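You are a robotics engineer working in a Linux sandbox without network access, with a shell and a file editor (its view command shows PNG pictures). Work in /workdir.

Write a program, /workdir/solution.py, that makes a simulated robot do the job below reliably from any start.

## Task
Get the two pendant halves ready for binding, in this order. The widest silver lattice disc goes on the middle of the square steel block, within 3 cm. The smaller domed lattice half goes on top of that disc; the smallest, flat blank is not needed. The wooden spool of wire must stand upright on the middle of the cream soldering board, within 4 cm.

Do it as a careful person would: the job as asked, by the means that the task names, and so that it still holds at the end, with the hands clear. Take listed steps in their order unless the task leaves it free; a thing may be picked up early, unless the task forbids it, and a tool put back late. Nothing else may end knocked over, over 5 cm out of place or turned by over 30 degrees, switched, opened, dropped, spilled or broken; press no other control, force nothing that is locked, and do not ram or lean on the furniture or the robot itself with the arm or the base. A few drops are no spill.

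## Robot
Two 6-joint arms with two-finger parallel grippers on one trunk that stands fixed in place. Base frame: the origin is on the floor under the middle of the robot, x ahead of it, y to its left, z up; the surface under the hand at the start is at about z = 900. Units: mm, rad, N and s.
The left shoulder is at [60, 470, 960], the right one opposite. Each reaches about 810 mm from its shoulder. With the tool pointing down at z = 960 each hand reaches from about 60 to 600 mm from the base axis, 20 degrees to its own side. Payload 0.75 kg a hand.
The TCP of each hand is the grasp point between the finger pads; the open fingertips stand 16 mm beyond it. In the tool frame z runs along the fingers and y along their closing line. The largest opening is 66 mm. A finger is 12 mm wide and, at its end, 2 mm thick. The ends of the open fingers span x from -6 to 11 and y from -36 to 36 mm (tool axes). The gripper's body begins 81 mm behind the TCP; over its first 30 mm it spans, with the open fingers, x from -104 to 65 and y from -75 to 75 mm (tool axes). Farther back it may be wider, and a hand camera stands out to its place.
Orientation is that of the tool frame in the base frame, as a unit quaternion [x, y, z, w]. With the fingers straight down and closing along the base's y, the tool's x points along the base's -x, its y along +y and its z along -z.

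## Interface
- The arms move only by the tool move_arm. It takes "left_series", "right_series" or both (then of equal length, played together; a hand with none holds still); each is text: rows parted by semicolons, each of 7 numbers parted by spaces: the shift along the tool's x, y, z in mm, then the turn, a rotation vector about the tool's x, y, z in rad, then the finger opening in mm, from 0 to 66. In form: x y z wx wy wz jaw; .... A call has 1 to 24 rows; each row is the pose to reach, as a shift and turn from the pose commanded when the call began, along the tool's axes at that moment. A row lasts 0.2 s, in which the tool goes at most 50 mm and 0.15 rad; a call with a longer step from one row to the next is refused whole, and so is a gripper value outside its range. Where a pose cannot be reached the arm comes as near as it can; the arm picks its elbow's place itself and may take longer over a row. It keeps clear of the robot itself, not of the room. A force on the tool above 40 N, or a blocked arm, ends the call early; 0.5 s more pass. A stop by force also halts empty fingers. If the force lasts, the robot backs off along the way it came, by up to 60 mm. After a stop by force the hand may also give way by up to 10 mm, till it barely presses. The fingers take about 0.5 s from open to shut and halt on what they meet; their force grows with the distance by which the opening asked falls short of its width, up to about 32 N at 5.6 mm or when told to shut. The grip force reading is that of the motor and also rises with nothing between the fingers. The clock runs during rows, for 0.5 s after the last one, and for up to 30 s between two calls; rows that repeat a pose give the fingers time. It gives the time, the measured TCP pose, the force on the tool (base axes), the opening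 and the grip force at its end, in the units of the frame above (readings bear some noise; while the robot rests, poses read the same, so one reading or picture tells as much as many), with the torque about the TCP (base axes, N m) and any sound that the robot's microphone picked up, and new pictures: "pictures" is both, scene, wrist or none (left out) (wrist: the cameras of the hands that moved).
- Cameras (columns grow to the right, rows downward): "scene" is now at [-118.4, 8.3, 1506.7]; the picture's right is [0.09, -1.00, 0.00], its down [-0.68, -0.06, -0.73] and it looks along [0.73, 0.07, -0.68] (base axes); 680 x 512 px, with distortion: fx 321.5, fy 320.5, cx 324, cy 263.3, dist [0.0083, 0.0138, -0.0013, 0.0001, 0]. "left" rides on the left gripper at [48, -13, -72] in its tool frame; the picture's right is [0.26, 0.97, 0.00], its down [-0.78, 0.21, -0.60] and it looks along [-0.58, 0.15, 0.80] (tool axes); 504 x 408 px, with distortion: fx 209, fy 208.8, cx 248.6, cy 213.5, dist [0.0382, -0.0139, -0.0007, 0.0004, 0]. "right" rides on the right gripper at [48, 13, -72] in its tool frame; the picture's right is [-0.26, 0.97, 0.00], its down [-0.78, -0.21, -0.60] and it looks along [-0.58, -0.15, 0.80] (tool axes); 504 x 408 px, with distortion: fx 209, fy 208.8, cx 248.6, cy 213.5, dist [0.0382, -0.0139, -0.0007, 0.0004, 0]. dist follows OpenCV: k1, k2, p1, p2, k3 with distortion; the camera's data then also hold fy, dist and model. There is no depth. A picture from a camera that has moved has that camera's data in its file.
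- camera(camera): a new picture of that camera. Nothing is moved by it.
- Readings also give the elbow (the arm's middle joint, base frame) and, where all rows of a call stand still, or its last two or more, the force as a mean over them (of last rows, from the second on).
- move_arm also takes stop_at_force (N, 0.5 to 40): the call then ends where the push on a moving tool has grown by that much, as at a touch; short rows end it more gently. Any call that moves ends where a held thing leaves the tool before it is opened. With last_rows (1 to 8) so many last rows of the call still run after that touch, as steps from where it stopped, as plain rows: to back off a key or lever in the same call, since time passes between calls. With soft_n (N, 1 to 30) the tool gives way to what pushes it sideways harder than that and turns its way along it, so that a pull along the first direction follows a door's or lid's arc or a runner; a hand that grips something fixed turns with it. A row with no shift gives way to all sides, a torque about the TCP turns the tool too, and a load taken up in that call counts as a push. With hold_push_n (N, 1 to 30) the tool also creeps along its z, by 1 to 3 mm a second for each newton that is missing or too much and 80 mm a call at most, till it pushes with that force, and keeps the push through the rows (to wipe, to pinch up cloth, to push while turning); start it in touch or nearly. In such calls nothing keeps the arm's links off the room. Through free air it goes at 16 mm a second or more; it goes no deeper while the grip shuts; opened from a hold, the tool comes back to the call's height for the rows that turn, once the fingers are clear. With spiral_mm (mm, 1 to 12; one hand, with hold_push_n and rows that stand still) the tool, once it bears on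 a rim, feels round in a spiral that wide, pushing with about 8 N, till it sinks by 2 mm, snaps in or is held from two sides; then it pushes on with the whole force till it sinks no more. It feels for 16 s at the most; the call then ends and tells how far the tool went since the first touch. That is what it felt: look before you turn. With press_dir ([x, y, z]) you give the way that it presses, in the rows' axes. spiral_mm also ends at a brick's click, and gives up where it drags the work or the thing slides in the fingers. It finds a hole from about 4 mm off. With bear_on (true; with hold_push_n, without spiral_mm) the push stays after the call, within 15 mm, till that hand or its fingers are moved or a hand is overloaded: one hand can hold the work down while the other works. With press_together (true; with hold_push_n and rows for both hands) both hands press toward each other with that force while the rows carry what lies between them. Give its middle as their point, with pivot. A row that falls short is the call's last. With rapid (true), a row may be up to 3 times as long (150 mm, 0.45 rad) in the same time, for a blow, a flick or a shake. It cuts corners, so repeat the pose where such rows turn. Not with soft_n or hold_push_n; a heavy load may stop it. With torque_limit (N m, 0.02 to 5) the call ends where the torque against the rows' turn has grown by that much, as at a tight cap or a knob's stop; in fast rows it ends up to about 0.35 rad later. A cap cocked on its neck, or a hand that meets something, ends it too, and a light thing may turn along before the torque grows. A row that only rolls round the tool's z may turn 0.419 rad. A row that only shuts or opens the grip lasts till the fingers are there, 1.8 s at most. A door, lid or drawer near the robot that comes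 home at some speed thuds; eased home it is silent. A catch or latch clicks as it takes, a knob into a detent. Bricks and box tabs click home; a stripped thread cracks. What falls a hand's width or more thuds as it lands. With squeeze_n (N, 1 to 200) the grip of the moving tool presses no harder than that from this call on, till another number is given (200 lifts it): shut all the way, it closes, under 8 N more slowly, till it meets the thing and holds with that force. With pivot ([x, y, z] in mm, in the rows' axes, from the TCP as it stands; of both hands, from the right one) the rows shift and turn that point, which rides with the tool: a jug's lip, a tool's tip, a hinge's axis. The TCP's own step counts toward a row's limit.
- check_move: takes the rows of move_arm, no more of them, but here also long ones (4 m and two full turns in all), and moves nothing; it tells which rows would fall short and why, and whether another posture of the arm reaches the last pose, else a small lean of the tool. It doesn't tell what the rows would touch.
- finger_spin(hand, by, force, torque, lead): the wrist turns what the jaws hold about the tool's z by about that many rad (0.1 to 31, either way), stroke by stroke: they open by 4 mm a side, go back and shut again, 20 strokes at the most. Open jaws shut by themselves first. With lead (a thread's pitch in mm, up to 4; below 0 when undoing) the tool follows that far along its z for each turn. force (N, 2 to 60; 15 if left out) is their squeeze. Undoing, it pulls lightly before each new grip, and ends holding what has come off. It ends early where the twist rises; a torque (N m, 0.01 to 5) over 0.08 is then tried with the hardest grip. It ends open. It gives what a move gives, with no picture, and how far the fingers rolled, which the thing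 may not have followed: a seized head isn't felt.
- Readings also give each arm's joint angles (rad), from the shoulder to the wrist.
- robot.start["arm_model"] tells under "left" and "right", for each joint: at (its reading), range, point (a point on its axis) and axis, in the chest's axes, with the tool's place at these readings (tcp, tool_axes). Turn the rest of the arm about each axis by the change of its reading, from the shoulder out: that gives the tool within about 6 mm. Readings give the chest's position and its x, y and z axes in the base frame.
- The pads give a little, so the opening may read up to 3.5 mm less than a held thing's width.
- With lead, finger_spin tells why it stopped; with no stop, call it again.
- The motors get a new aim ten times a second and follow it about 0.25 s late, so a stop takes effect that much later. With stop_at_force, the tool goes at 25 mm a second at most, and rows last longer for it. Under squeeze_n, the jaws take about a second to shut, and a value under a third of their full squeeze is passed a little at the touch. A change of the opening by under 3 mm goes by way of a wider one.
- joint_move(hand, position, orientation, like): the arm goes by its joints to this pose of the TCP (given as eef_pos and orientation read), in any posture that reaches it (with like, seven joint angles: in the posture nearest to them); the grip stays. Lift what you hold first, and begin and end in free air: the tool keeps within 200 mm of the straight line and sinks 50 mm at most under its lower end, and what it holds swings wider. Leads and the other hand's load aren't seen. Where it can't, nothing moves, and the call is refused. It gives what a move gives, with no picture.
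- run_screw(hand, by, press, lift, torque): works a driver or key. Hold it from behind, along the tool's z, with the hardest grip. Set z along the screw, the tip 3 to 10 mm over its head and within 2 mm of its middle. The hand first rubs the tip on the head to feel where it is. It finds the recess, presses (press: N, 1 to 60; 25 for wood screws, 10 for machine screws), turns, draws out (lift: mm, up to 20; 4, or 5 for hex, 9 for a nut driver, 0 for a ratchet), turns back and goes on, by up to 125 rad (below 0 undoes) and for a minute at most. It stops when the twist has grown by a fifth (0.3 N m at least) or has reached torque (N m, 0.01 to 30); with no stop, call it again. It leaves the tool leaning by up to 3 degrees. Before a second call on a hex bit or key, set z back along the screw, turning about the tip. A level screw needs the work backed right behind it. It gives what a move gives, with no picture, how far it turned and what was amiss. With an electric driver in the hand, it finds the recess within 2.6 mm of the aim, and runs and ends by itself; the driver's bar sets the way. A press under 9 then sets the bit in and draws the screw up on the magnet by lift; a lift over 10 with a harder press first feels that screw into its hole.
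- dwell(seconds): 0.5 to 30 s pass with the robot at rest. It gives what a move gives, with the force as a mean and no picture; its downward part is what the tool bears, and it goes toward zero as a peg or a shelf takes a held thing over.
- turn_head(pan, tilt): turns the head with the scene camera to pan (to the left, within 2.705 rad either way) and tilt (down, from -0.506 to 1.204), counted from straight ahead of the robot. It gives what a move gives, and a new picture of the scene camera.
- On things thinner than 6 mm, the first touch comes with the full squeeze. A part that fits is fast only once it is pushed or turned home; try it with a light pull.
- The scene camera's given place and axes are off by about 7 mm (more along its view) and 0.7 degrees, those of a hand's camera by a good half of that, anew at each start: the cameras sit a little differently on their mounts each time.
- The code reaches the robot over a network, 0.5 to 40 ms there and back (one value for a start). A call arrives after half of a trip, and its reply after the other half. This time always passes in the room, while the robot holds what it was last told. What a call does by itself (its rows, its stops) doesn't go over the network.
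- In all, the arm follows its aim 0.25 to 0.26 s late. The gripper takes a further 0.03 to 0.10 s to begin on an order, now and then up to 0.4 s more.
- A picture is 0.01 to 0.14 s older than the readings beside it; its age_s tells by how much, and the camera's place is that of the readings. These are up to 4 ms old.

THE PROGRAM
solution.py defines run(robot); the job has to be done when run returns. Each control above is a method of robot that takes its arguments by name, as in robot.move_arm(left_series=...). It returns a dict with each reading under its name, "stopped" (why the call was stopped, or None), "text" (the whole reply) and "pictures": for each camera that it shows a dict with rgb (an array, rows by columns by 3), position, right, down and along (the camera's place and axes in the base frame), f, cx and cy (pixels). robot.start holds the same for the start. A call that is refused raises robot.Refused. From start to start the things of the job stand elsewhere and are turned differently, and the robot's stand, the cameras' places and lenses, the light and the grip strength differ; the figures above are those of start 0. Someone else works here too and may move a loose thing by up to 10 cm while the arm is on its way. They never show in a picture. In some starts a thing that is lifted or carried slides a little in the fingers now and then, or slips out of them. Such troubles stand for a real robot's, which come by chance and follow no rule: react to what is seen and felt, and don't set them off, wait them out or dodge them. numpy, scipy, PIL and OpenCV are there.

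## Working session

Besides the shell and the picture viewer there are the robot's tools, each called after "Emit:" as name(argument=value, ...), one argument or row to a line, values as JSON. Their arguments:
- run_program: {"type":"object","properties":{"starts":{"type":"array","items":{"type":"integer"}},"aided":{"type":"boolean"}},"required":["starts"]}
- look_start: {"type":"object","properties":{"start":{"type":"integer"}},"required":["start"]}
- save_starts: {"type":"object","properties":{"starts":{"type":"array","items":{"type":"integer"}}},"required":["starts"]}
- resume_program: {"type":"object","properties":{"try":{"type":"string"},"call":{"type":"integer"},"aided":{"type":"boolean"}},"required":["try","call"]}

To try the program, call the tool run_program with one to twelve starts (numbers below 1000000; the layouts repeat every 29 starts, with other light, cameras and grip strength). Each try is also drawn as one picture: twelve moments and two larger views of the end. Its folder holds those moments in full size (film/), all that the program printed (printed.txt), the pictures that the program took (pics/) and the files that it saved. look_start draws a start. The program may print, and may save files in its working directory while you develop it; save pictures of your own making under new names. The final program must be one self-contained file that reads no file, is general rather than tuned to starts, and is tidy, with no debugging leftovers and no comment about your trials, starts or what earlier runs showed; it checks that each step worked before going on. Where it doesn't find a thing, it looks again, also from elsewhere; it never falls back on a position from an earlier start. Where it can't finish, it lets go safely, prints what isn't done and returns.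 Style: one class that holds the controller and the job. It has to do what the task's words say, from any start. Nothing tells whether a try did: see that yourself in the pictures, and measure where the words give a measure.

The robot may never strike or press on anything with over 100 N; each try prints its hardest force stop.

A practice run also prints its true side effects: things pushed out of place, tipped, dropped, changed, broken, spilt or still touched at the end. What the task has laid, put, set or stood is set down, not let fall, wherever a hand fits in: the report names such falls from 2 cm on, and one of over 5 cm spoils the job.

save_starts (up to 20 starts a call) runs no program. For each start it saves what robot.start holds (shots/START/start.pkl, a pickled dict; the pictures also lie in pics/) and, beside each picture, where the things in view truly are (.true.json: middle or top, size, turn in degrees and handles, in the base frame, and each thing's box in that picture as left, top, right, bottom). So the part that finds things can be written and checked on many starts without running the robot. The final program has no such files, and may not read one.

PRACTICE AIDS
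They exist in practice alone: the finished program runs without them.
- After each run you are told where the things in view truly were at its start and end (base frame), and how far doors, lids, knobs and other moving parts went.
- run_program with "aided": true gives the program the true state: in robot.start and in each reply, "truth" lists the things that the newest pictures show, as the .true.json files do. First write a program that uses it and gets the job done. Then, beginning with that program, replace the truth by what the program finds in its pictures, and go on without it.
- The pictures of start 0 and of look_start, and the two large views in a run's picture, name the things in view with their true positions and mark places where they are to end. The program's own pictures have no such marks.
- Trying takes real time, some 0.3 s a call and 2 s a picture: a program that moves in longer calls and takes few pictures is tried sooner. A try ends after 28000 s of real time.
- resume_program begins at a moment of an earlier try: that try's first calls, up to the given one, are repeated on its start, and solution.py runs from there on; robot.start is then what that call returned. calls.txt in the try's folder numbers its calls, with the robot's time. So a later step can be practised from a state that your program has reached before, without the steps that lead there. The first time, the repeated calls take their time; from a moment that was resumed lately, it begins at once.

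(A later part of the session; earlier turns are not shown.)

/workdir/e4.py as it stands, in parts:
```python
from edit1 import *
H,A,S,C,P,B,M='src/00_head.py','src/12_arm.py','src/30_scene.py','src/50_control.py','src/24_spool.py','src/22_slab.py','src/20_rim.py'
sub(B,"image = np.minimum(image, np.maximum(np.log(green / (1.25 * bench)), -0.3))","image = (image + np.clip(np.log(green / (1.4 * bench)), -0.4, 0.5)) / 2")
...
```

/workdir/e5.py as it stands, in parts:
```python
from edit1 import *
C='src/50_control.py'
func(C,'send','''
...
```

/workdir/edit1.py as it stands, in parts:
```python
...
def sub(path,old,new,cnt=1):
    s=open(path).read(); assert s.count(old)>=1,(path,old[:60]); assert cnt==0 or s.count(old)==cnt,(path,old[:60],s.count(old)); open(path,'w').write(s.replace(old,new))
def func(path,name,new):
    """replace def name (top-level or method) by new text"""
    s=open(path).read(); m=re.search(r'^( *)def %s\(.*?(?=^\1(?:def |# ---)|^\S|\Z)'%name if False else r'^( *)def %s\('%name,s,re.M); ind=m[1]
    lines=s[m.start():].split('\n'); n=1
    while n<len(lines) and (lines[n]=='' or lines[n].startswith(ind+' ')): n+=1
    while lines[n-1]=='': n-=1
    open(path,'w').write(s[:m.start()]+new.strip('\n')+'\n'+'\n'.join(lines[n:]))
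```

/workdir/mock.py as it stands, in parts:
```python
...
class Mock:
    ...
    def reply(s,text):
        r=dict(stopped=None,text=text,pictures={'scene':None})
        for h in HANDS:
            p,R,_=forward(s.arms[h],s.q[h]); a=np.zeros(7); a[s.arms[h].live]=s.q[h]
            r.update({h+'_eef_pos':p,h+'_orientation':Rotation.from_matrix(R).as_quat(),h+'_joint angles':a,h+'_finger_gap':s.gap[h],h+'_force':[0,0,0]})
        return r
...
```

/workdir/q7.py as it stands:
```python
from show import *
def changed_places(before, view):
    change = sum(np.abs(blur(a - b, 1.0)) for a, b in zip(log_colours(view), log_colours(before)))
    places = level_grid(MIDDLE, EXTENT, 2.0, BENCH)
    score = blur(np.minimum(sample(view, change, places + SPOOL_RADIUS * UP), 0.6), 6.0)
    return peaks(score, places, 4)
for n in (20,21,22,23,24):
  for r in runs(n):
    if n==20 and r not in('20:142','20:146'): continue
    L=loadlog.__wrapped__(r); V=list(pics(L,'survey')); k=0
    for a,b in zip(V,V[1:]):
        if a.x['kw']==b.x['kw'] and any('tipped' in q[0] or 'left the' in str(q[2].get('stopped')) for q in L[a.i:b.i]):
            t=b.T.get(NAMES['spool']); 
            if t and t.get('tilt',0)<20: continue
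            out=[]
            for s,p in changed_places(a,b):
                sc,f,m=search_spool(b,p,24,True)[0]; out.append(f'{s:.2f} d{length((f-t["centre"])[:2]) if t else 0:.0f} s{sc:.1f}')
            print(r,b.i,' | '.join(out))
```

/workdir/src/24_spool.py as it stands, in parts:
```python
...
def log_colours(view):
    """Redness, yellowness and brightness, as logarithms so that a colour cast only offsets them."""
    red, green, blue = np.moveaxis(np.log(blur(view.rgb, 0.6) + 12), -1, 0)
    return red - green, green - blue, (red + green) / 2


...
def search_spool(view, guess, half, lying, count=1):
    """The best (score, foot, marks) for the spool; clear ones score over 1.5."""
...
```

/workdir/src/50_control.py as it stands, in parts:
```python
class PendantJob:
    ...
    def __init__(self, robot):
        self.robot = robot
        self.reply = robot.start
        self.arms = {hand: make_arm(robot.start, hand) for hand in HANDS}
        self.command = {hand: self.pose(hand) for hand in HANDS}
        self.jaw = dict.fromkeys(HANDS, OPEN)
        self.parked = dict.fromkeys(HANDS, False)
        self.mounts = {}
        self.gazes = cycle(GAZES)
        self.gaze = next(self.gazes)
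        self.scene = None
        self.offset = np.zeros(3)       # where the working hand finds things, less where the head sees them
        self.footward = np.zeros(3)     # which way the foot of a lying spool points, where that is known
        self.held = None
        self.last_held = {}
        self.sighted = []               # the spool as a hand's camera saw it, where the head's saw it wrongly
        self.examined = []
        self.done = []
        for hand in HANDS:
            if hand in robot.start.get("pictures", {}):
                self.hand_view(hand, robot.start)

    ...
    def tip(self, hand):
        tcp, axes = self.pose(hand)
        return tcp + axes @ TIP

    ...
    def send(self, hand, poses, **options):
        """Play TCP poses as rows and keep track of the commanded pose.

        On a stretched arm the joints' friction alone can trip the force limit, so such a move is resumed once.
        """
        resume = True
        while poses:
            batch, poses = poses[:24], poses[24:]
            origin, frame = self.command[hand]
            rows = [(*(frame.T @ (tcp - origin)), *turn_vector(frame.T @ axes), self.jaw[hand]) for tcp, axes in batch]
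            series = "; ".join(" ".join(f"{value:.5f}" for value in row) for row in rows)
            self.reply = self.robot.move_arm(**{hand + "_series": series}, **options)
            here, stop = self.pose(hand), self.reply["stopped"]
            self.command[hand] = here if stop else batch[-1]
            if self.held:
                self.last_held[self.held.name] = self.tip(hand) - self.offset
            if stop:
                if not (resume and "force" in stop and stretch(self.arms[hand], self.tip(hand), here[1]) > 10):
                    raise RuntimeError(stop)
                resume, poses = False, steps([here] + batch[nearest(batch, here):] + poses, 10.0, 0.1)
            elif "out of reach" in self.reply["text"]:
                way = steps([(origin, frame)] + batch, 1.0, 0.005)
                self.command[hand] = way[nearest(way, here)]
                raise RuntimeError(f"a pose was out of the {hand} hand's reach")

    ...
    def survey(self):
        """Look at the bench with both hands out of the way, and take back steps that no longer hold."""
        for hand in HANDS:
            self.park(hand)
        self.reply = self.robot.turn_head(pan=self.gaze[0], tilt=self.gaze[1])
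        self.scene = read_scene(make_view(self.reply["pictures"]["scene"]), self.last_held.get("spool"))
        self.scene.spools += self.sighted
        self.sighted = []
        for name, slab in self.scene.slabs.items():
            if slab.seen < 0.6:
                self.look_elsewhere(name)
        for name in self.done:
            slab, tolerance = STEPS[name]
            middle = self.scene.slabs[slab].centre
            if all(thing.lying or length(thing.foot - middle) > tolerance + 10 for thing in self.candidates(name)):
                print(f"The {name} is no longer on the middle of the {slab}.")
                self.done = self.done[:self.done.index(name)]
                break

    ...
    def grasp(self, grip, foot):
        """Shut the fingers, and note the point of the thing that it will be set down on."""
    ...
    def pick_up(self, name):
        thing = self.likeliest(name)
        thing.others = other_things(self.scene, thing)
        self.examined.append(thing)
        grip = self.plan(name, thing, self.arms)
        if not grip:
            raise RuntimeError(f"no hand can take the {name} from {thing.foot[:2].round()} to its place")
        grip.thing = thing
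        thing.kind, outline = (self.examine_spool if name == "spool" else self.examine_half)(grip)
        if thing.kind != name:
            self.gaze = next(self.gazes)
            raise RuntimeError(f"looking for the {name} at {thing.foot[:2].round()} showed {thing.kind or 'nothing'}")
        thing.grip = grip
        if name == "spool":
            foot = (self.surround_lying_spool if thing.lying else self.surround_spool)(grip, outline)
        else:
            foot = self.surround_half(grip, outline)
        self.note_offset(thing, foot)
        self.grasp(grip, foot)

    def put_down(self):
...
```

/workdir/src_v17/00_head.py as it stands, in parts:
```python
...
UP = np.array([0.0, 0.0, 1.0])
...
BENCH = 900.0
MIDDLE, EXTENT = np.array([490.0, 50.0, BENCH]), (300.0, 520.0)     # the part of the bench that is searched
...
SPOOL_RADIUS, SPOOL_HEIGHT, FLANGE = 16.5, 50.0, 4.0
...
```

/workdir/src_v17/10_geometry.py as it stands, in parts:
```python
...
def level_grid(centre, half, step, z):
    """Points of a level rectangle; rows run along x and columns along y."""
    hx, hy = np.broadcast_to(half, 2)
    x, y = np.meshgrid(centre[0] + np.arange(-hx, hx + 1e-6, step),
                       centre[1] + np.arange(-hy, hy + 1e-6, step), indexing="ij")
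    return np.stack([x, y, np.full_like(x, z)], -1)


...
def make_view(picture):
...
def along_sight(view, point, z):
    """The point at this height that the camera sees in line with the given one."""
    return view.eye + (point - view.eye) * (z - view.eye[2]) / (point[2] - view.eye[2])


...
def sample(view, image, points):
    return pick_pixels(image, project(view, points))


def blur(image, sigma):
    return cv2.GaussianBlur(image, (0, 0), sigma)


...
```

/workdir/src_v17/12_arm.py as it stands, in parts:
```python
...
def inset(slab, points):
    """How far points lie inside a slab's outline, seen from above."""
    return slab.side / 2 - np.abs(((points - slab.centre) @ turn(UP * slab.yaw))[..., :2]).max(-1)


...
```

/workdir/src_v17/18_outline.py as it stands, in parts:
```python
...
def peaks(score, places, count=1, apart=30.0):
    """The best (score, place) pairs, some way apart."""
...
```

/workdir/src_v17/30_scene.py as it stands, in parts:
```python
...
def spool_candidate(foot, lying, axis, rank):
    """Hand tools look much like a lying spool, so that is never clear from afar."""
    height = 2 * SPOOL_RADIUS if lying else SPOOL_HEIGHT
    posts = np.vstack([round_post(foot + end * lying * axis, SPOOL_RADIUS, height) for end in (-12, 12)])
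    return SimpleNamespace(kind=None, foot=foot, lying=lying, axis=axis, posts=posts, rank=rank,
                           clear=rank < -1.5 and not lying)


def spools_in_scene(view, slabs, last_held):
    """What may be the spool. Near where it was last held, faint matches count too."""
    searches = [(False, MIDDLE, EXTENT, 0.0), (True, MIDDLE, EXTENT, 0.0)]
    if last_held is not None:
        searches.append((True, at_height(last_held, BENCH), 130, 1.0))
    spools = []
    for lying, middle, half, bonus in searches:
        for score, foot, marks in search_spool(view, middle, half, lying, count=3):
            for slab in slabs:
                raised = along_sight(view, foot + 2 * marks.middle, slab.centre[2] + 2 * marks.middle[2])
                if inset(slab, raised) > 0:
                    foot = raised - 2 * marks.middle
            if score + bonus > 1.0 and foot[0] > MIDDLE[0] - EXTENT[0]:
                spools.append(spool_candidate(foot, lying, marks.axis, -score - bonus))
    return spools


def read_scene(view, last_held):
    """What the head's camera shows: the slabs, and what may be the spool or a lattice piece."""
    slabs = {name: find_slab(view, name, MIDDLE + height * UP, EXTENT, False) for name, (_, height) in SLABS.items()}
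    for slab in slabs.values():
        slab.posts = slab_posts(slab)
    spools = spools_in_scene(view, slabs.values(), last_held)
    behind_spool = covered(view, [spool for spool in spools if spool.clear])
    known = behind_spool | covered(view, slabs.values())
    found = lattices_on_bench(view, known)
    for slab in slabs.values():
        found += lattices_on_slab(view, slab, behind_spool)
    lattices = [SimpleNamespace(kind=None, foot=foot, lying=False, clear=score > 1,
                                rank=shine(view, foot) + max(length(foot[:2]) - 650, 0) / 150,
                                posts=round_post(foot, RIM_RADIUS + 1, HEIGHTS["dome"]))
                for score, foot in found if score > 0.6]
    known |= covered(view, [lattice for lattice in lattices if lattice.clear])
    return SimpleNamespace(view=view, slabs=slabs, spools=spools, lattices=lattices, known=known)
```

```bash
cd /workdir && cat > e.py <<'E'
from edit1 import *
S='src/30_scene.py'; C='src/50_control.py'
func(S,'spools_in_scene','''
def changed_places(before, view):
    """The places on the bench that differ most between two pictures from the same viewpoint."""
    change = sum(np.abs(blur(new - old, 1.0)) for new, old in zip(log_colours(view), log_colours(before)))
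    places = level_grid(MIDDLE, EXTENT, 2.0, BENCH)
    score = blur(np.minimum(sample(view, change, places + SPOOL_RADIUS * UP), 0.6), 6.0)
    return [place for _, place in peaks(score, places, 5, 40.0)]


def spools_in_scene(view, slabs, changes):
    """What may be the spool. At the places that changed while it was last handled, faint matches count too."""
    searches = [(lying, MIDDLE, EXTENT, 3, 0.0) for lying in (False, True)]
    searches += [(True, place, 24, 1, 1.0) for place in changes]
    spools = []
    for lying, middle, half, count, bonus in searches:
        for score, foot, marks in search_spool(view, middle, half, lying, count):
            for slab in slabs:
                raised = along_sight(view, foot + 2 * marks.middle, slab.centre[2] + 2 * marks.middle[2])
                if inset(slab, raised) > 0:
                    foot = raised - 2 * marks.middle
            if score > 1.0 - 0.7 * bonus:
                spools.append(spool_candidate(foot, lying, marks.axis, -score - bonus))
    return spools
''')
sub(S,'def read_scene(view, last_held):','def read_scene(view, changes):')
sub(S,'slabs.values(), last_held)','slabs.values(), changes)')
sub(C,'''        self.last_held = {}
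''','''        self.before = None              # the head's picture from before the spool was taken up
        self.changes = []               # and the places that differed from it afterwards
''')
sub(C,'''            if self.held:
                self.last_held[self.held.name] = self.tip(hand) - self.offset
''','')
sub(C,'''        self.scene = read_scene(make_view(self.reply["pictures"]["scene"]), self.last_held.get("spool"))
''','''        view = make_view(self.reply["pictures"]["scene"])
        if self.before:
            self.changes, self.before = changed_places(self.before, view), None
        self.scene = read_scene(view, self.changes)
''')
sub(C,'''        if name == "spool":
            foot = (self''','''        if name == "spool":
            self.before = self.scene.view
            foot = (self''')
E
python3 e.py; bash build.sh; grep -n "self.before" src/50_control.py
```

```text
unused [] long []
missing attrs [] unused methods []
20:        self.before = None              # the head's picture from before the spool was taken up
185:        if self.before:
186:            self.changes, self.before = changed_places(self.before, view), None
538:            self.before = self.scene.view
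```

```bash
cd /workdir && cat > e.py <<'E'
from edit1 import *
C='src/50_control.py'
sub(C,'''            self.before = self.scene.view
''','')
sub(C,'''        self.grasp(grip, foot)
''','''        self.before = self.scene.view if name == "spool" else None
        self.grasp(grip, foot)
''')
sub(C,'changed_places(self.before, view), None','changed_places(self.before, view) + self.changes[:5], None')
sub('src/30_scene.py','while it was last handled','while it was handled')
E
python3 e.py; bash build.sh; cp -r src src_v18; bash build.sh dev2.py
```

```text
unused [] long []
missing attrs [] unused methods []
unused ['NAMES'] long []
missing attrs [] unused methods []
```

Emit:
run_program(
  starts=[148,149,150,151,152,153,154,155,156,157,158,159],
)

```text
start 148: the program ran to its end; ended at 218 s after 135 calls; force stops 0; side effects: none; picture: runs/025_start148/film.png
truly, at the start (base frame, mm): part-formed pendant half middle [357.0, 235.0, 902.0], turned -152.0 degrees; steel bench block top [491.0, 194.0, 920.0], turned 81.0 degrees; finished pendant half middle [394.0, 85.0, 904.0], turned -83.0 degrees; binding wire spool middle [634.0, 77.0, 925.0], turned 116.0 degrees; soldering board top [327.0, -112.0, 914.0], turned -156.0 degrees; soldering board middle [327.0, -112.0, 907.0], turned -154.0 degrees; steel bench block middle [491.0, 194.0, 910.0], turned 87.0 degrees; medium doming die middle [560.0, 320.0, 926.0], turned -90.0 degrees; silver ring middle [543.0, -227.0, 906.0], turned -90.0 degrees; silver ring middle [535.0, -251.0, 906.0], turned -90.0 degrees; silver ring middle [567.0, -227.0, 906.0], turned -90.0 degrees; parts dish middle [555.0, -244.0, 909.0], turned -90.0 degrees; silver ring middle [555.0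, -265.0, 906.0], turned -90.0 degrees; silver ring middle [575.0, -251.0, 906.0], turned -90.0 degrees; hand file middle [630.0, -239.0, 911.0], turned -86.0 degrees; medium ball punch middle [560.0, 516.0, 955.0], turned -90.0 degrees
truly, at the end (base frame, mm): part-formed pendant half middle [493.0, 190.0, 922.0], turned -123.0 degrees; steel bench block top [491.0, 194.0, 920.0], turned 81.0 degrees; finished pendant half middle [493.0, 189.0, 926.0], turned -65.0 degrees; binding wire spool middle [327.0, -110.0, 939.0], turned 98.0 degrees; soldering board top [327.0, -112.0, 914.0], turned -156.0 degrees; nail brush middle [512.0, -750.0, 917.0], turned -90.0 degrees; smallest ball punch middle [560.0, 724.0, 950.0], turned -90.0 degrees; slim ball punch middle [560.0, 672.0, 951.0], turned -90.0 degrees; smaller ball punch middle [560.0, 620.0, 952.0], turned -90.0 degrees; small ball punch middle [560.0, 568.0, 953.0], turned -90.0 degrees; punch rack middle [560.0, 620.0, 920.0], turned -90.0 degrees; gas knob middle [560.0, -474.0, 1056.0], turned to 0.0 degrees (shut 0.0, open 90.0); medium ball punch middle [560.0, 516.0, 955.0], turned -90.0 degrees; spark button middle [551.0, -449.0, 1025.0], slid to -0.0 (shut 0.0, open 5.0)
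truly, parts that move: gas knob turns from 0 (shut) to 90 (open) degrees: 0 at the start, 0 to 0 on the way, 0 at the end; spark button slides from 0 (shut) to 5 (open) mm: -0 at the start, -0 to -0 on the way, -0 at the end; chain-nose pliers handle turns from 0 (shut) to 28 (open) degrees: 0 at the start, 0 to 0 on the way, 0 at the end
Trouble: the disc is no longer under the hand.
The disc is 3 mm from the middle of the block.
The dome is 4 mm from the middle of the block.
Trouble: stopped in row 7 (left hand): the held thing left the tool; the commanded pose is now the measured one.
The spool is 2 mm from the middle of the board.
The job is done.

start 149: the program ran to its end; ended at 159 s after 107 calls; force stops 0; side effects: none; picture: runs/025_start149/film.png
truly, at the start (base frame, mm): part-formed pendant half middle [377.0, 209.0, 902.0], turned -39.0 degrees; steel bench block top [512.0, 194.0, 920.0], turned -139.0 degrees; finished pendant half middle [280.0, 58.0, 904.0], turned -30.0 degrees; binding wire spool middle [611.0, -61.0, 925.0], turned 179.0 degrees; soldering board top [332.0, -167.0, 914.0], turned -2.0 degrees; soldering board middle [332.0, -167.0, 907.0], turned 0.0 degrees; steel bench block middle [512.0, 194.0, 910.0], turned -133.0 degrees; medium doming die middle [560.0, 320.0, 926.0], turned -90.0 degrees; silver ring middle [543.0, -295.0, 906.0], turned -90.0 degrees; silver ring middle [535.0, -319.0, 906.0], turned -90.0 degrees; parts dish middle [555.0, -312.0, 909.0], turned -90.0 degrees; silver ring middle [567.0, -295.0, 906.0], turned -90.0 degrees; silver ring middle [555.0, -333.0, 906.0], turned -90.0 degrees; silver ring middle [575.0, -318.0, 906.0], turned -90.0 degrees; hand file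 middle [630.0, -307.0, 911.0], turned -86.0 degrees; medium ball punch middle [560.0, 516.0, 955.0], turned -90.0 degrees
truly, at the end (base frame, mm): part-formed pendant half middle [516.0, 192.0, 922.0], turned -29.0 degrees; steel bench block top [512.0, 194.0, 920.0], turned -139.0 degrees; finished pendant half middle [516.0, 191.0, 926.0], turned -1.0 degrees; binding wire spool middle [335.0, -163.0, 939.0], turned -172.0 degrees; soldering board top [332.0, -167.0, 914.0], turned -2.0 degrees; nail brush middle [512.0, -750.0, 917.0], turned -90.0 degrees; gas knob middle [560.0, -542.0, 1056.0], turned to 0.0 degrees (shut 0.0, open 90.0); smallest ball punch middle [560.0, 724.0, 950.0], turned -90.0 degrees; slim ball punch middle [560.0, 672.0, 951.0], turned -90.0 degrees; spark button middle [551.0, -516.0, 1025.0], slid to -0.0 (shut 0.0, open 5.0); smaller ball punch middle [560.0, 620.0, 952.0], turned -90.0 degrees; butane torch middle [566.0, -558.0, 972.0], turned -70.0 degrees; small ball punch middle [560.0, 568.0, 953.0], turned -90.0 degrees; punch rack middle [560.0, 620.0, 920.0], turned -90.0 degrees; medium ball punch middle [560.0, 516.0, 955.0], turned -90.0 degrees
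truly, parts that move: gas knob turns from 0 (shut) to 90 (open) degrees: 0 at the start, 0 to 0 on the way, 0 at the end; spark button slides from 0 (shut) to 5 (open) mm: -0 at the start, -0 to -0 on the way, -0 at the end; chain-nose pliers handle turns from 0 (shut) to 28 (open) degrees: 0 at the start, 0 to 0 on the way, 0 at the end
The disc is 3 mm from the middle of the block.
The dome is 3 mm from the middle of the block.
The spool is 4 mm from the middle of the board.
The job is done.

start 150: the program ran to its end; ended at 164 s after 115 calls; force stops 0; side effects: none; picture: runs/025_start150/film.png
truly, at the start (base frame, mm): part-formed pendant half middle [290.0, 210.0, 902.0], turned 89.0 degrees; steel bench block top [525.0, 55.0, 920.0], turned -62.0 degrees; finished pendant half middle [363.0, -8.0, 904.0], turned -57.0 degrees; binding wire spool middle [535.0, -152.0, 925.0], turned 45.0 degrees; soldering board top [343.0, -154.0, 914.0], turned 116.0 degrees; soldering board middle [343.0, -154.0, 907.0], turned 118.0 degrees; steel bench block middle [525.0, 55.0, 910.0], turned -56.0 degrees; medium doming die middle [560.0, 220.0, 926.0], turned -90.0 degrees; silver ring middle [463.0, -363.0, 906.0], turned -90.0 degrees; silver ring middle [455.0, -387.0, 906.0], turned -90.0 degrees; parts dish middle [475.0, -380.0, 909.0], turned -90.0 degrees; hand file middle [550.0, -375.0, 911.0], turned -86.0 degrees; silver ring middle [495.0, -387.0, 906.0], turned -90.0 degrees; medium ball punch middle [560.0, 416.0, 955.0], turned -90.0 degrees
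truly, at the end (base frame, mm): part-formed pendant half middle [525.0, 56.0, 922.0], turned 95.0 degrees; steel bench block top [525.0, 55.0, 920.0], turned -62.0 degrees; finished pendant half middle [524.0, 56.0, 926.0], turned -42.0 degrees; binding wire spool middle [343.0, -155.0, 939.0], turned 60.0 degrees; soldering board top [343.0, -154.0, 914.0], turned 116.0 degrees; gas knob middle [480.0, -610.0, 1056.0], turned to 0.0 degrees (shut 0.0, open 90.0); spark button middle [471.0, -584.0, 1025.0], slid to -0.0 (shut 0.0, open 5.0); butane torch middle [486.0, -626.0, 972.0], turned -70.0 degrees; nail brush middle [512.0, -850.0, 917.0], turned -90.0 degrees; smallest ball punch middle [560.0, 624.0, 950.0], turned -90.0 degrees; slim ball punch middle [560.0, 572.0, 951.0], turned -90.0 degrees; pendant blank middle [485.0, -490.0, 901.0], turned -90.0 degrees; smaller ball punch middle [560.0, 520.0, 952.0], turned -90.0 degrees; burnt ring middle [580.0, -630.0, 902.0], turned -60.0 degrees
truly, parts that move: gas knob turns from 0 (shut) to 90 (open) degrees: 0 at the start, 0 to 0 on the way, 0 at the end; spark button slides from 0 (shut) to 5 (open) mm: -0 at the start, -0 to -0 on the way, -0 at the end; chain-nose pliers handle turns from 0 (shut) to 28 (open) degrees: 0 at the start, 0 to 0 on the way, 0 at the end; sweeps drawer slides from 0 (shut) to 260 (open) mm: 0 at the start, 0 to 0 on the way, 0 at the end
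The disc is 1 mm from the middle of the block.
The dome is 4 mm from the middle of the block.
The spool is 1 mm from the middle of the board.
The job is done.

start 151: the program ran to its end; ended at 195 s after 137 calls; force stops 0; side effects: none; picture: runs/025_start151/film.png
truly, at the start (base frame, mm): part-formed pendant half middle [393.0, 434.0, 902.0], turned 49.0 degrees; steel bench block top [603.0, 154.0, 920.0], turned -59.0 degrees; finished pendant half middle [282.0, 272.0, 904.0], turned 78.0 degrees; binding wire spool middle [485.0, 166.0, 925.0], turned -71.0 degrees; soldering board top [323.0, 1.0, 914.0], turned 59.0 degrees; gas knob middle [560.0, -371.0, 1056.0], turned to 0.0 degrees (shut 0.0, open 90.0); spark button middle [551.0, -345.0, 1025.0], slid to -0.0 (shut 0.0, open 5.0); butane torch middle [566.0, -387.0, 972.0], turned -70.0 degrees; medium doming die middle [560.0, 370.0, 926.0], turned -90.0 degrees; medium ball punch middle [560.0, 566.0, 955.0], turned -90.0 degrees; small ball punch middle [560.0, 618.0, 953.0], turned -90.0 degrees; nail brush middle [512.0, -700.0, 917.0], turned -90.0 degrees; smaller ball punch middle [560.0, 670.0, 952.0], turned -90.0 degrees; pendant blank middle [565.0, -251.0, 901.0], turned -90.0 degrees; punch rack middle [560.0, 670.0, 920.0], turned -90.0 degrees; burnt ring middle [660.0, -391.0, 902.0], turned -60.0 degrees
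truly, at the end (base frame, mm): part-formed pendant half middle [603.0, 155.0, 922.0], turned 29.0 degrees; steel bench block top [603.0, 154.0, 920.0], turned -59.0 degrees; finished pendant half middle [605.0, 156.0, 926.0], turned 87.0 degrees; binding wire spool middle [330.0, -5.0, 939.0], turned -99.0 degrees; soldering board top [323.0, 1.0, 914.0], turned 59.0 degrees; nail brush middle [512.0, -700.0, 917.0], turned -90.0 degrees; slim ball punch middle [560.0, 722.0, 951.0], turned -90.0 degrees; smaller ball punch middle [560.0, 670.0, 952.0], turned -90.0 degrees; smallest ball punch middle [560.0, 774.0, 950.0], turned -90.0 degrees; small ball punch middle [560.0, 618.0, 953.0], turned -90.0 degrees; punch rack middle [560.0, 670.0, 920.0], turned -90.0 degrees; medium ball punch middle [560.0, 566.0, 955.0], turned -90.0 degrees
truly, parts that move: gas knob turns from 0 (shut) to 90 (open) degrees: 0 at the start, 0 to 0 on the way, 0 at the end; spark button slides from 0 (shut) to 5 (open) mm: -0 at the start, -0 to -0 on the way, -0 at the end; chain-nose pliers handle turns from 0 (shut) to 28 (open) degrees: 0 at the start, 0 to 0 on the way, 0 at the end
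Trouble: the disc is no longer under the hand.
The disc is 1 mm from the middle of the block.
The dome is 2 mm from the middle of the block.
The spool is 9 mm from the middle of the board.
The job is done.

start 152: the program ran to its end; ended at 164 s after 117 calls; force stops 0; side effects: none; picture: runs/025_start152/film.png
truly, at the start (base frame, mm): part-formed pendant half middle [465.0, 176.0, 902.0], turned -13.0 degrees; steel bench block top [604.0, 162.0, 920.0], turned -115.0 degrees; finished pendant half middle [373.0, 176.0, 904.0], turned 16.0 degrees; binding wire spool middle [636.0, 29.0, 925.0], turned 16.0 degrees; soldering board top [358.0, -80.0, 914.0], turned -23.0 degrees; soldering board middle [358.0, -80.0, 907.0], turned -21.0 degrees; steel bench block middle [604.0, 162.0, 910.0], turned -109.0 degrees; medium doming die middle [610.0, 320.0, 926.0], turned -90.0 degrees; silver ring middle [593.0, -232.0, 906.0], turned -90.0 degrees; silver ring middle [585.0, -256.0, 906.0], turned -90.0 degrees; parts dish middle [605.0, -249.0, 909.0], turned -90.0 degrees; silver ring middle [617.0, -232.0, 906.0], turned -90.0 degrees; silver ring middle [605.0, -270.0, 906.0], turned -90.0 degrees; silver ring middle [625.0, -256.0, 906.0], turned -90.0 degrees
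truly, at the end (base frame, mm): part-formed pendant half middle [604.0, 161.0, 922.0], turned 0.0 degrees; steel bench block top [604.0, 162.0, 920.0], turned -115.0 degrees; finished pendant half middle [604.0, 161.0, 926.0], turned 29.0 degrees; binding wire spool middle [365.0, -90.0, 939.0], turned -11.0 degrees; soldering board top [358.0, -80.0, 914.0], turned -23.0 degrees; nail brush middle [562.0, -750.0, 917.0], turned -90.0 degrees; smallest ball punch middle [610.0, 724.0, 950.0], turned -90.0 degrees; slim ball punch middle [610.0, 672.0, 951.0], turned -90.0 degrees; smaller ball punch middle [610.0, 620.0, 952.0], turned -90.0 degrees
truly, parts that move: chain-nose pliers handle turns from 0 (shut) to 28 (open) degrees: 0 at the start, 0 to 0 on the way, 0 at the end
The disc is 3 mm from the middle of the block.
The dome is 5 mm from the middle of the block.
The spool is 12 mm from the middle of the board.
The job is done.

start 153: the program ran to its end; ended at 183 s after 119 calls; force stops 0; side effects: none; picture: runs/025_start153/film.png
truly, at the start (base frame, mm): part-formed pendant half middle [364.0, 334.0, 902.0], turned -70.0 degrees; steel bench block top [544.0, 141.0, 920.0], turned 158.0 degrees; finished pendant half middle [353.0, 225.0, 904.0], turned 1.0 degrees; binding wire spool middle [683.0, 71.0, 925.0], turned 15.0 degrees; soldering board top [310.0, -55.0, 914.0], turned -34.0 degrees; gas knob middle [591.0, -460.0, 1056.0], turned to 0.0 degrees (shut 0.0, open 90.0); spark button middle [582.0, -434.0, 1025.0], slid to -0.0 (shut 0.0, open 5.0); butane torch middle [597.0, -476.0, 972.0], turned -70.0 degrees; medium doming die middle [560.0, 370.0, 926.0], turned -90.0 degrees; steel bench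 block middle [544.0, 141.0, 910.0], turned 164.0 degrees; nail brush middle [512.0, -700.0, 917.0], turned -90.0 degrees; pendant blank middle [596.0, -340.0, 901.0], turned -90.0 degrees; soldering board middle [310.0, -55.0, 907.0], turned -32.0 degrees; medium ball punch middle [560.0, 566.0, 955.0], turned -90.0 degrees; parts dish middle [586.0, -230.0, 909.0], turned -90.0 degrees
truly, at the end (base frame, mm): part-formed pendant half middle [548.0, 140.0, 922.0], turned -90.0 degrees; steel bench block top [544.0, 141.0, 920.0], turned 158.0 degrees; finished pendant half middle [549.0, 142.0, 926.0], turned 7.0 degrees; binding wire spool middle [313.0, -74.0, 939.0], turned -30.0 degrees; soldering board top [310.0, -55.0, 914.0], turned -34.0 degrees; nail brush middle [512.0, -700.0, 917.0], turned -90.0 degrees; slim ball punch middle [560.0, 722.0, 951.0], turned -90.0 degrees; smaller ball punch middle [560.0, 670.0, 952.0], turned -90.0 degrees; smallest ball punch middle [560.0, 774.0, 950.0], turned -90.0 degrees; small ball punch middle [560.0, 618.0, 953.0], turned -90.0 degrees; punch rack middle [560.0, 670.0, 920.0], turned -90.0 degrees; medium ball punch middle [560.0, 566.0, 955.0], turned -90.0 degrees
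truly, parts that move: gas knob turns from 0 (shut) to 90 (open) degrees: 0 at the start, 0 to 0 on the way, 0 at the end; spark button slides from 0 (shut) to 5 (open) mm: -0 at the start, -0 to -0 on the way, -0 at the end; chain-nose pliers handle turns from 0 (shut) to 28 (open) degrees: 0 at the start, 0 to 0 on the way, 0 at the end
The disc is 5 mm from the middle of the block.
Trouble: the dome is no longer under the hand.
The dome is 7 mm from the middle of the block.
The spool is 20 mm from the middle of the board.
The job is done.

start 154: the program ran to its end; ended at 299 s after 177 calls; force stops 0; side effects: none; picture: runs/025_start154/film.png
truly, at the start (base frame, mm): part-formed pendant half middle [277.0, 260.0, 902.0], turned -154.0 degrees; steel bench block top [514.0, 196.0, 920.0], turned 42.0 degrees; finished pendant half middle [262.0, 197.0, 904.0], turned 7.0 degrees; binding wire spool middle [560.0, -57.0, 925.0], turned 171.0 degrees; soldering board top [305.0, -136.0, 914.0], turned -102.0 degrees; soldering board middle [305.0, -136.0, 907.0], turned -100.0 degrees; steel bench block middle [514.0, 196.0, 910.0], turned 48.0 degrees; silver ring middle [498.0, -213.0, 906.0], turned -90.0 degrees; silver ring middle [490.0, -237.0, 906.0], turned -90.0 degrees; silver ring middle [522.0, -213.0, 906.0], turned -90.0 degrees; parts dish middle [510.0, -230.0, 909.0], turned -90.0 degrees; silver ring middle [530.0, -236.0, 906.0], turned -90.0 degrees; hand file middle [585.0, -225.0, 911.0], turned -86.0 degrees; medium doming die middle [560.0, 370.0, 926.0], turned -90.0 degrees; pendant blank middle [520.0, -340.0, 901.0], turned -90.0 degrees
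truly, at the end (base frame, mm): part-formed pendant half middle [519.0, 195.0, 922.0], turned -131.0 degrees; steel bench block top [514.0, 196.0, 920.0], turned 42.0 degrees; finished pendant half middle [519.0, 195.0, 926.0], turned 25.0 degrees; binding wire spool middle [308.0, -131.0, 939.0], turned -156.0 degrees; soldering board top [305.0, -136.0, 914.0], turned -102.0 degrees; nail brush middle [512.0, -700.0, 917.0], turned -90.0 degrees; slim ball punch middle [560.0, 722.0, 951.0], turned -90.0 degrees; smaller ball punch middle [560.0, 670.0, 952.0], turned -90.0 degrees; small ball punch middle [560.0, 618.0, 953.0], turned -90.0 degrees; gas knob middle [515.0, -460.0, 1056.0], turned to 0.0 degrees (shut 0.0, open 90.0); punch rack middle [560.0, 670.0, 920.0], turned -90.0 degrees; medium ball punch middle [560.0, 566.0, 955.0], turned -90.0 degrees; spark button middle [506.0, -434.0, 1025.0], slid to -0.0 (shut 0.0, open 5.0); butane torch middle [521.0, -476.0, 972.0], turned -70.0 degrees
truly, parts that move: gas knob turns from 0 (shut) to 90 (open) degrees: 0 at the start, 0 to 0 on the way, 0 at the end; spark button slides from 0 (shut) to 5 (open) mm: -0 at the start, -0 to -0 on the way, -0 at the end; chain-nose pliers handle turns from 0 (shut) to 28 (open) degrees: 0 at the start, 0 to 0 on the way, 0 at the end; sweeps drawer slides from 0 (shut) to 260 (open) mm: 0 at the start, 0 to 0 on the way, 0 at the end
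Trouble: stopped in row 24 (left hand): the held thing left the tool; the commanded pose is now the measured one.
Trouble: looking for the disc at [248. 198.] showed dome.
Trouble: looking for the disc at [ 486. -342.] showed blank.
The disc is 5 mm from the middle of the block.
The dome is 3 mm from the middle of the block.
Trouble: stopped in row 14 (right hand): the held thing left the tool; the commanded pose is now the measured one.
Trouble: stopped in row 13 (right hand): the held thing left the tool; the commanded pose is now the measured one.
The spool is 6 mm from the middle of the board.
The job is done.

start 155: the program ran to its end; ended at 168 s after 112 calls; force stops 0; side effects: none; picture: runs/025_start155/film.png
truly, at the start (base frame, mm): part-formed pendant half middle [309.0, 283.0, 902.0], turned -152.0 degrees; steel bench block top [620.0, 168.0, 920.0], turned 80.0 degrees; finished pendant half middle [311.0, 2.0, 904.0], turned -97.0 degrees; binding wire spool middle [529.0, 27.0, 925.0], turned -143.0 degrees; soldering board top [361.0, -136.0, 914.0], turned -174.0 degrees; soldering board middle [361.0, -136.0, 907.0], turned -172.0 degrees; steel bench block middle [620.0, 168.0, 910.0], turned 86.0 degrees; medium doming die middle [560.0, 370.0, 926.0], turned -90.0 degrees; silver ring middle [543.0, -257.0, 906.0], turned -90.0 degrees; silver ring middle [535.0, -281.0, 906.0], turned -90.0 degrees; silver ring middle [567.0, -257.0, 906.0], turned -90.0 degrees; parts dish middle [555.0, -274.0, 909.0], turned -90.0 degrees; silver ring middle [555.0, -295.0, 906.0], turned -90.0 degrees; silver ring middle [575.0, -280.0, 906.0], turned -90.0 degrees; hand file middle [630.0, -269.0, 911.0], turned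 -86.0 degrees
truly, at the end (base frame, mm): part-formed pendant half middle [620.0, 166.0, 922.0], turned -141.0 degrees; steel bench block top [620.0, 168.0, 920.0], turned 80.0 degrees; finished pendant half middle [617.0, 164.0, 926.0], turned -63.0 degrees; binding wire spool middle [365.0, -147.0, 939.0], turned -163.0 degrees; soldering board top [361.0, -136.0, 914.0], turned -174.0 degrees; nail brush middle [512.0, -700.0, 917.0], turned -90.0 degrees; slim ball punch middle [560.0, 722.0, 951.0], turned -90.0 degrees; smaller ball punch middle [560.0, 670.0, 952.0], turned -90.0 degrees; smallest ball punch middle [560.0, 774.0, 950.0], turned -90.0 degrees; small ball punch middle [560.0, 618.0, 953.0], turned -90.0 degrees; punch rack middle [560.0, 670.0, 920.0], turned -90.0 degrees; medium ball punch middle [560.0, 566.0, 955.0], turned -90.0 degrees; gas knob middle [560.0, -504.0, 1056.0], turned to 0.0 degrees (shut 0.0, open 90.0); spark button middle [551.0, -478.0, 1025.0], slid to -0.0 (shut 0.0, open 5.0); butane torch middle [566.0, -520.0, 972.0], turned -70.0 degrees
truly, parts that move: gas knob turns from 0 (shut) to 90 (open) degrees: 0 at the start, 0 to 0 on the way, 0 at the end; spark button slides from 0 (shut) to 5 (open) mm: -0 at the start, -0 to -0 on the way, -0 at the end; chain-nose pliers handle turns from 0 (shut) to 28 (open) degrees: 0 at the start, 0 to 0 on the way, 0 at the end
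The disc is 2 mm from the middle of the block.
The dome is 13 mm from the middle of the block.
The spool is 8 mm from the middle of the board.
The job is done.

start 156: the program ran to its end; ended at 164 s after 113 calls; force stops 0; side effects: none; picture: runs/025_start156/film.png
truly, at the start (base frame, mm): part-formed pendant half middle [334.0, 307.0, 902.0], turned 35.0 degrees; steel bench block top [524.0, 147.0, 920.0], turned 142.0 degrees; finished pendant half middle [267.0, 103.0, 904.0], turned -45.0 degrees; binding wire spool middle [659.0, 144.0, 925.0], turned 0.0 degrees; soldering board top [316.0, -109.0, 914.0], turned -133.0 degrees; soldering board middle [316.0, -109.0, 907.0], turned -131.0 degrees; medium doming die middle [560.0, 320.0, 926.0], turned -90.0 degrees; steel bench block middle [524.0, 147.0, 910.0], turned 148.0 degrees; medium ball punch middle [560.0, 516.0, 955.0], turned -90.0 degrees; small ball punch middle [560.0, 568.0, 953.0], turned -90.0 degrees; silver ring middle [543.0, -217.0, 906.0], turned -90.0 degrees; silver ring middle [535.0, -241.0, 906.0], turned -90.0 degrees; parts dish middle [555.0, -234.0, 909.0], turned -90.0 degrees; silver ring middle [567.0, -217.0, 906.0], turned -90.0 degrees; silver ring middle [555.0, -255.0, 906.0], turned -90.0 degrees; smaller ball punch middle [560.0, 620.0, 952.0], turned -90.0 degrees
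truly, at the end (base frame, mm): part-formed pendant half middle [527.0, 148.0, 922.0], turned 32.0 degrees; steel bench block top [524.0, 147.0, 920.0], turned 142.0 degrees; finished pendant half middle [531.0, 144.0, 927.0], turned -21.0 degrees; binding wire spool middle [327.0, -114.0, 939.0], turned -53.0 degrees; soldering board top [316.0, -109.0, 914.0], turned -133.0 degrees; nail brush middle [512.0, -750.0, 917.0], turned -90.0 degrees; smallest ball punch middle [560.0, 724.0, 950.0], turned -90.0 degrees; slim ball punch middle [560.0, 672.0, 951.0], turned -90.0 degrees; smaller ball punch middle [560.0, 620.0, 952.0], turned -90.0 degrees; small ball punch middle [560.0, 568.0, 953.0], turned -90.0 degrees; punch rack middle [560.0, 620.0, 920.0], turned -90.0 degrees; medium ball punch middle [560.0, 516.0, 955.0], turned -90.0 degrees; gas knob middle [560.0, -464.0, 1056.0], turned to 0.0 degrees (shut 0.0, open 90.0); spark button middle [551.0, -439.0, 1025.0], slid to -0.0 (shut 0.0, open 5.0)
truly, parts that move: gas knob turns from 0 (shut) to 90 (open) degrees: 0 at the start, 0 to 0 on the way, 0 at the end; spark button slides from 0 (shut) to 5 (open) mm: -0 at the start, -0 to -0 on the way, -0 at the end; chain-nose pliers handle turns from 0 (shut) to 28 (open) degrees: 0 at the start, 0 to 0 on the way, 0 at the end
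The disc is 4 mm from the middle of the block.
The dome is 9 mm from the middle of the block.
The spool is 9 mm from the middle of the board.
The job is done.

start 157: the program ran to its end; ended at 226 s after 154 calls; force stops 0; side effects: none; picture: runs/025_start157/film.png
truly, at the start (base frame, mm): part-formed pendant half middle [432.0, 155.0, 902.0], turned 172.0 degrees; steel bench block top [670.0, 107.0, 920.0], turned 60.0 degrees; finished pendant half middle [449.0, 3.0, 904.0], turned 50.0 degrees; binding wire spool middle [565.0, -5.0, 925.0], turned -27.0 degrees; soldering board top [472.0, -183.0, 914.0], turned -157.0 degrees; soldering board middle [472.0, -183.0, 907.0], turned -155.0 degrees; medium doming die middle [610.0, 270.0, 926.0], turned -90.0 degrees; steel bench block middle [670.0, 107.0, 910.0], turned 66.0 degrees
truly, at the end (base frame, mm): part-formed pendant half middle [672.0, 107.0, 922.0], turned -143.0 degrees; steel bench block top [670.0, 107.0, 920.0], turned 60.0 degrees; finished pendant half middle [670.0, 105.0, 926.0], turned 96.0 degrees; binding wire spool middle [475.0, -181.0, 939.0], turned -37.0 degrees; soldering board top [472.0, -183.0, 914.0], turned -157.0 degrees; nail brush middle [562.0, -800.0, 917.0], turned -90.0 degrees; smallest ball punch middle [610.0, 674.0, 950.0], turned -90.0 degrees; slim ball punch middle [610.0, 622.0, 951.0], turned -90.0 degrees
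truly, parts that move: chain-nose pliers handle turns from 0 (shut) to 28 (open) degrees: 0 at the start, 0 to 0 on the way, 0 at the end; spark button slides from 0 (shut) to 5 (open) mm: -0 at the start, -0 to -0 on the way, -0 at the end; gas knob turns from 0 (shut) to 90 (open) degrees: 0 at the start, 0 to 0 on the way, 0 at the end
The disc is 4 mm from the middle of the block.
Trouble: the disc does not show on the block.
The dome is 8 mm from the middle of the block.
The spool is 4 mm from the middle of the board.
The job is done.

start 158: the program ran to its end; ended at 162 s after 107 calls; force stops 0; side effects: none; picture: runs/025_start158/film.png
truly, at the start (base frame, mm): part-formed pendant half middle [250.0, 157.0, 902.0], turned -26.0 degrees; steel bench block top [498.0, 144.0, 920.0], turned 156.0 degrees; finished pendant half middle [326.0, 108.0, 904.0], turned -44.0 degrees; binding wire spool middle [564.0, -65.0, 925.0], turned -145.0 degrees; soldering board top [342.0, -76.0, 914.0], turned 78.0 degrees; soldering board middle [342.0, -76.0, 907.0], turned 80.0 degrees; steel bench block middle [498.0, 144.0, 910.0], turned 162.0 degrees; silver ring middle [481.0, -263.0, 906.0], turned -90.0 degrees; silver ring middle [473.0, -287.0, 906.0], turned -90.0 degrees; silver ring middle [505.0, -263.0, 906.0], turned -90.0 degrees; parts dish middle [493.0, -280.0, 909.0], turned -90.0 degrees; silver ring middle [493.0, -301.0, 906.0], turned -90.0 degrees; silver ring middle [513.0, -287.0, 906.0], turned -90.0 degrees; hand file middle [568.0, -275.0, 911.0], turned -86.0 degrees; medium doming die middle [560.0, 320.0, 926.0], turned -90.0 degrees; pendant blank middle [503.0, -390.0, 901.0], turned -90.0 degrees
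truly, at the end (base frame, mm): part-formed pendant half middle [500.0, 143.0, 922.0], turned -20.0 degrees; steel bench block top [498.0, 144.0, 920.0], turned 156.0 degrees; finished pendant half middle [500.0, 143.0, 926.0], turned -26.0 degrees; binding wire spool middle [343.0, -70.0, 939.0], turned -129.0 degrees; soldering board top [342.0, -76.0, 914.0], turned 78.0 degrees; gas knob middle [498.0, -510.0, 1056.0], turned to 0.0 degrees (shut 0.0, open 90.0); nail brush middle [512.0, -750.0, 917.0], turned -90.0 degrees; spark button middle [489.0, -484.0, 1025.0], slid to -0.0 (shut 0.0, open 5.0); smallest ball punch middle [560.0, 724.0, 950.0], turned -90.0 degrees; butane torch middle [504.0, -526.0, 972.0], turned -70.0 degrees; slim ball punch middle [560.0, 672.0, 951.0], turned -90.0 degrees; smaller ball punch middle [560.0, 620.0, 952.0], turned -90.0 degrees; small ball punch middle [560.0, 568.0, 953.0], turned -90.0 degrees; punch rack middle [560.0, 620.0, 920.0], turned -90.0 degrees; medium ball punch middle [560.0, 516.0, 955.0], turned -90.0 degrees
truly, parts that move: gas knob turns from 0 (shut) to 90 (open) degrees: 0 at the start, 0 to 0 on the way, 0 at the end; spark button slides from 0 (shut) to 5 (open) mm: -0 at the start, -0 to -0 on the way, -0 at the end; chain-nose pliers handle turns from 0 (shut) to 28 (open) degrees: 0 at the start, 0 to 0 on the way, 0 at the end
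The disc is 3 mm from the middle of the block.
The dome is 1 mm from the middle of the block.
The spool is 6 mm from the middle of the board.
The job is done.

start 159: the program ran to its end; ended at 428 s after 181 calls; force stops 0; side effects: none; picture: runs/025_start159/film.png
truly, at the start (base frame, mm): part-formed pendant half middle [377.0, 261.0, 902.0], turned 94.0 degrees; steel bench block top [564.0, 154.0, 920.0], turned 52.0 degrees; finished pendant half middle [329.0, 98.0, 904.0], turned 117.0 degrees; binding wire spool middle [653.0, 47.0, 925.0], turned -167.0 degrees; soldering board top [364.0, -38.0, 914.0], turned -6.0 degrees; soldering board middle [364.0, -38.0, 907.0], turned -4.0 degrees; steel bench block middle [564.0, 154.0, 910.0], turned 58.0 degrees; silver ring middle [543.0, -198.0, 906.0], turned -90.0 degrees; silver ring middle [535.0, -222.0, 906.0], turned -90.0 degrees; parts dish middle [555.0, -215.0, 909.0], turned -90.0 degrees; silver ring middle [567.0, -198.0, 906.0], turned -90.0 degrees; silver ring middle [555.0, -236.0, 906.0], turned -90.0 degrees; silver ring middle [575.0, -222.0, 906.0], turned -90.0 degrees; medium doming die middle [560.0, 420.0, 926.0], turned -90.0 degrees; hand file middle [630.0, -210.0, 911.0], turned -86.0 degrees; pendant blank middle [565.0, -325.0, 901.0], turned -90.0 degrees
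truly, at the end (base frame, mm): part-formed pendant half middle [567.0, 151.0, 922.0], turned 96.0 degrees; steel bench block top [564.0, 154.0, 920.0], turned 52.0 degrees; finished pendant half middle [568.0, 152.0, 926.0], turned 137.0 degrees; binding wire spool middle [742.0, 62.0, 925.0], turned -164.0 degrees; soldering board top [364.0, -38.0, 914.0], turned -6.0 degrees; nail brush middle [512.0, -650.0, 917.0], turned -90.0 degrees; smaller ball punch middle [560.0, 720.0, 952.0], turned -90.0 degrees; small ball punch middle [560.0, 668.0, 953.0], turned -90.0 degrees; slim ball punch middle [560.0, 772.0, 951.0], turned -90.0 degrees; medium ball punch middle [560.0, 616.0, 955.0], turned -90.0 degrees; smallest ball punch middle [560.0, 824.0, 950.0], turned -90.0 degrees; punch rack middle [560.0, 720.0, 920.0], turned -90.0 degrees; gas knob middle [560.0, -445.0, 1056.0], turned to 0.0 degrees (shut 0.0, open 90.0)
truly, parts that move: gas knob turns from 0 (shut) to 90 (open) degrees: 0 at the start, 0 to 0 on the way, 0 at the end; chain-nose pliers handle turns from 0 (shut) to 28 (open) degrees: 0 at the start, 0 to 0 on the way, 0 at the end; spark button slides from 0 (shut) to 5 (open) mm: -0 at the start, -0 to -0 on the way, -0 at the end; sweeps drawer slides from 0 (shut) to 260 (open) mm: 0 at the start, 0 to 0 on the way, 0 at the end
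The disc is 4 mm from the middle of the block.
The dome is 9 mm from the middle of the block.
Trouble: the fingers, 0 mm apart, do not hold the spool.
Trouble: no hand can take the spool from [746.  58.] to its place.
Trouble: no hand can take the spool from [734.  60.] to its place.
Trouble: looking for the spool at [ 696. -136.] showed nothing.
Trouble: no hand can take the spool from [716.  58.] to its place.
Trouble: looking for the spool at [ 684. -230.] showed nothing.
Trouble: no hand can take the spool from [746.  56.] to its place.
Trouble: no hand can take the spool from [736.  56.] to its place.
Trouble: looking for the spool at [ 706. -144.] showed nothing.
Trouble: looking for the spool at [ 696. -232.] showed nothing.
Trouble: no hand can take the spool from [718.  58.] to its place.
Trouble: looking for the spool at [ 682. -228.] showed nothing.
Trouble: no hand can take the spool from [742.  58.] to its place.
Trouble: looking for the spool at [ 790. -378.] showed nothing.
Trouble: no hand can take the spool from [738.  58.] to its place.
Trouble: looking for the spool at [ 738. -236.] showed nothing.
Trouble: looking for the spool at [ 716. -144.] showed nothing.
Trouble: looking for the spool at [ 704. -138.] showed nothing.
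Trouble: looking for the spool at [ 790. -378.] showed nothing.
Trouble: no hand can take the spool from [718.  58.] to its place.
Trouble: looking for the spool at [ 734. -236.] showed nothing.
Trouble: looking for the spool at [ 696. -232.] showed nothing.
Not done: placing the spool
```

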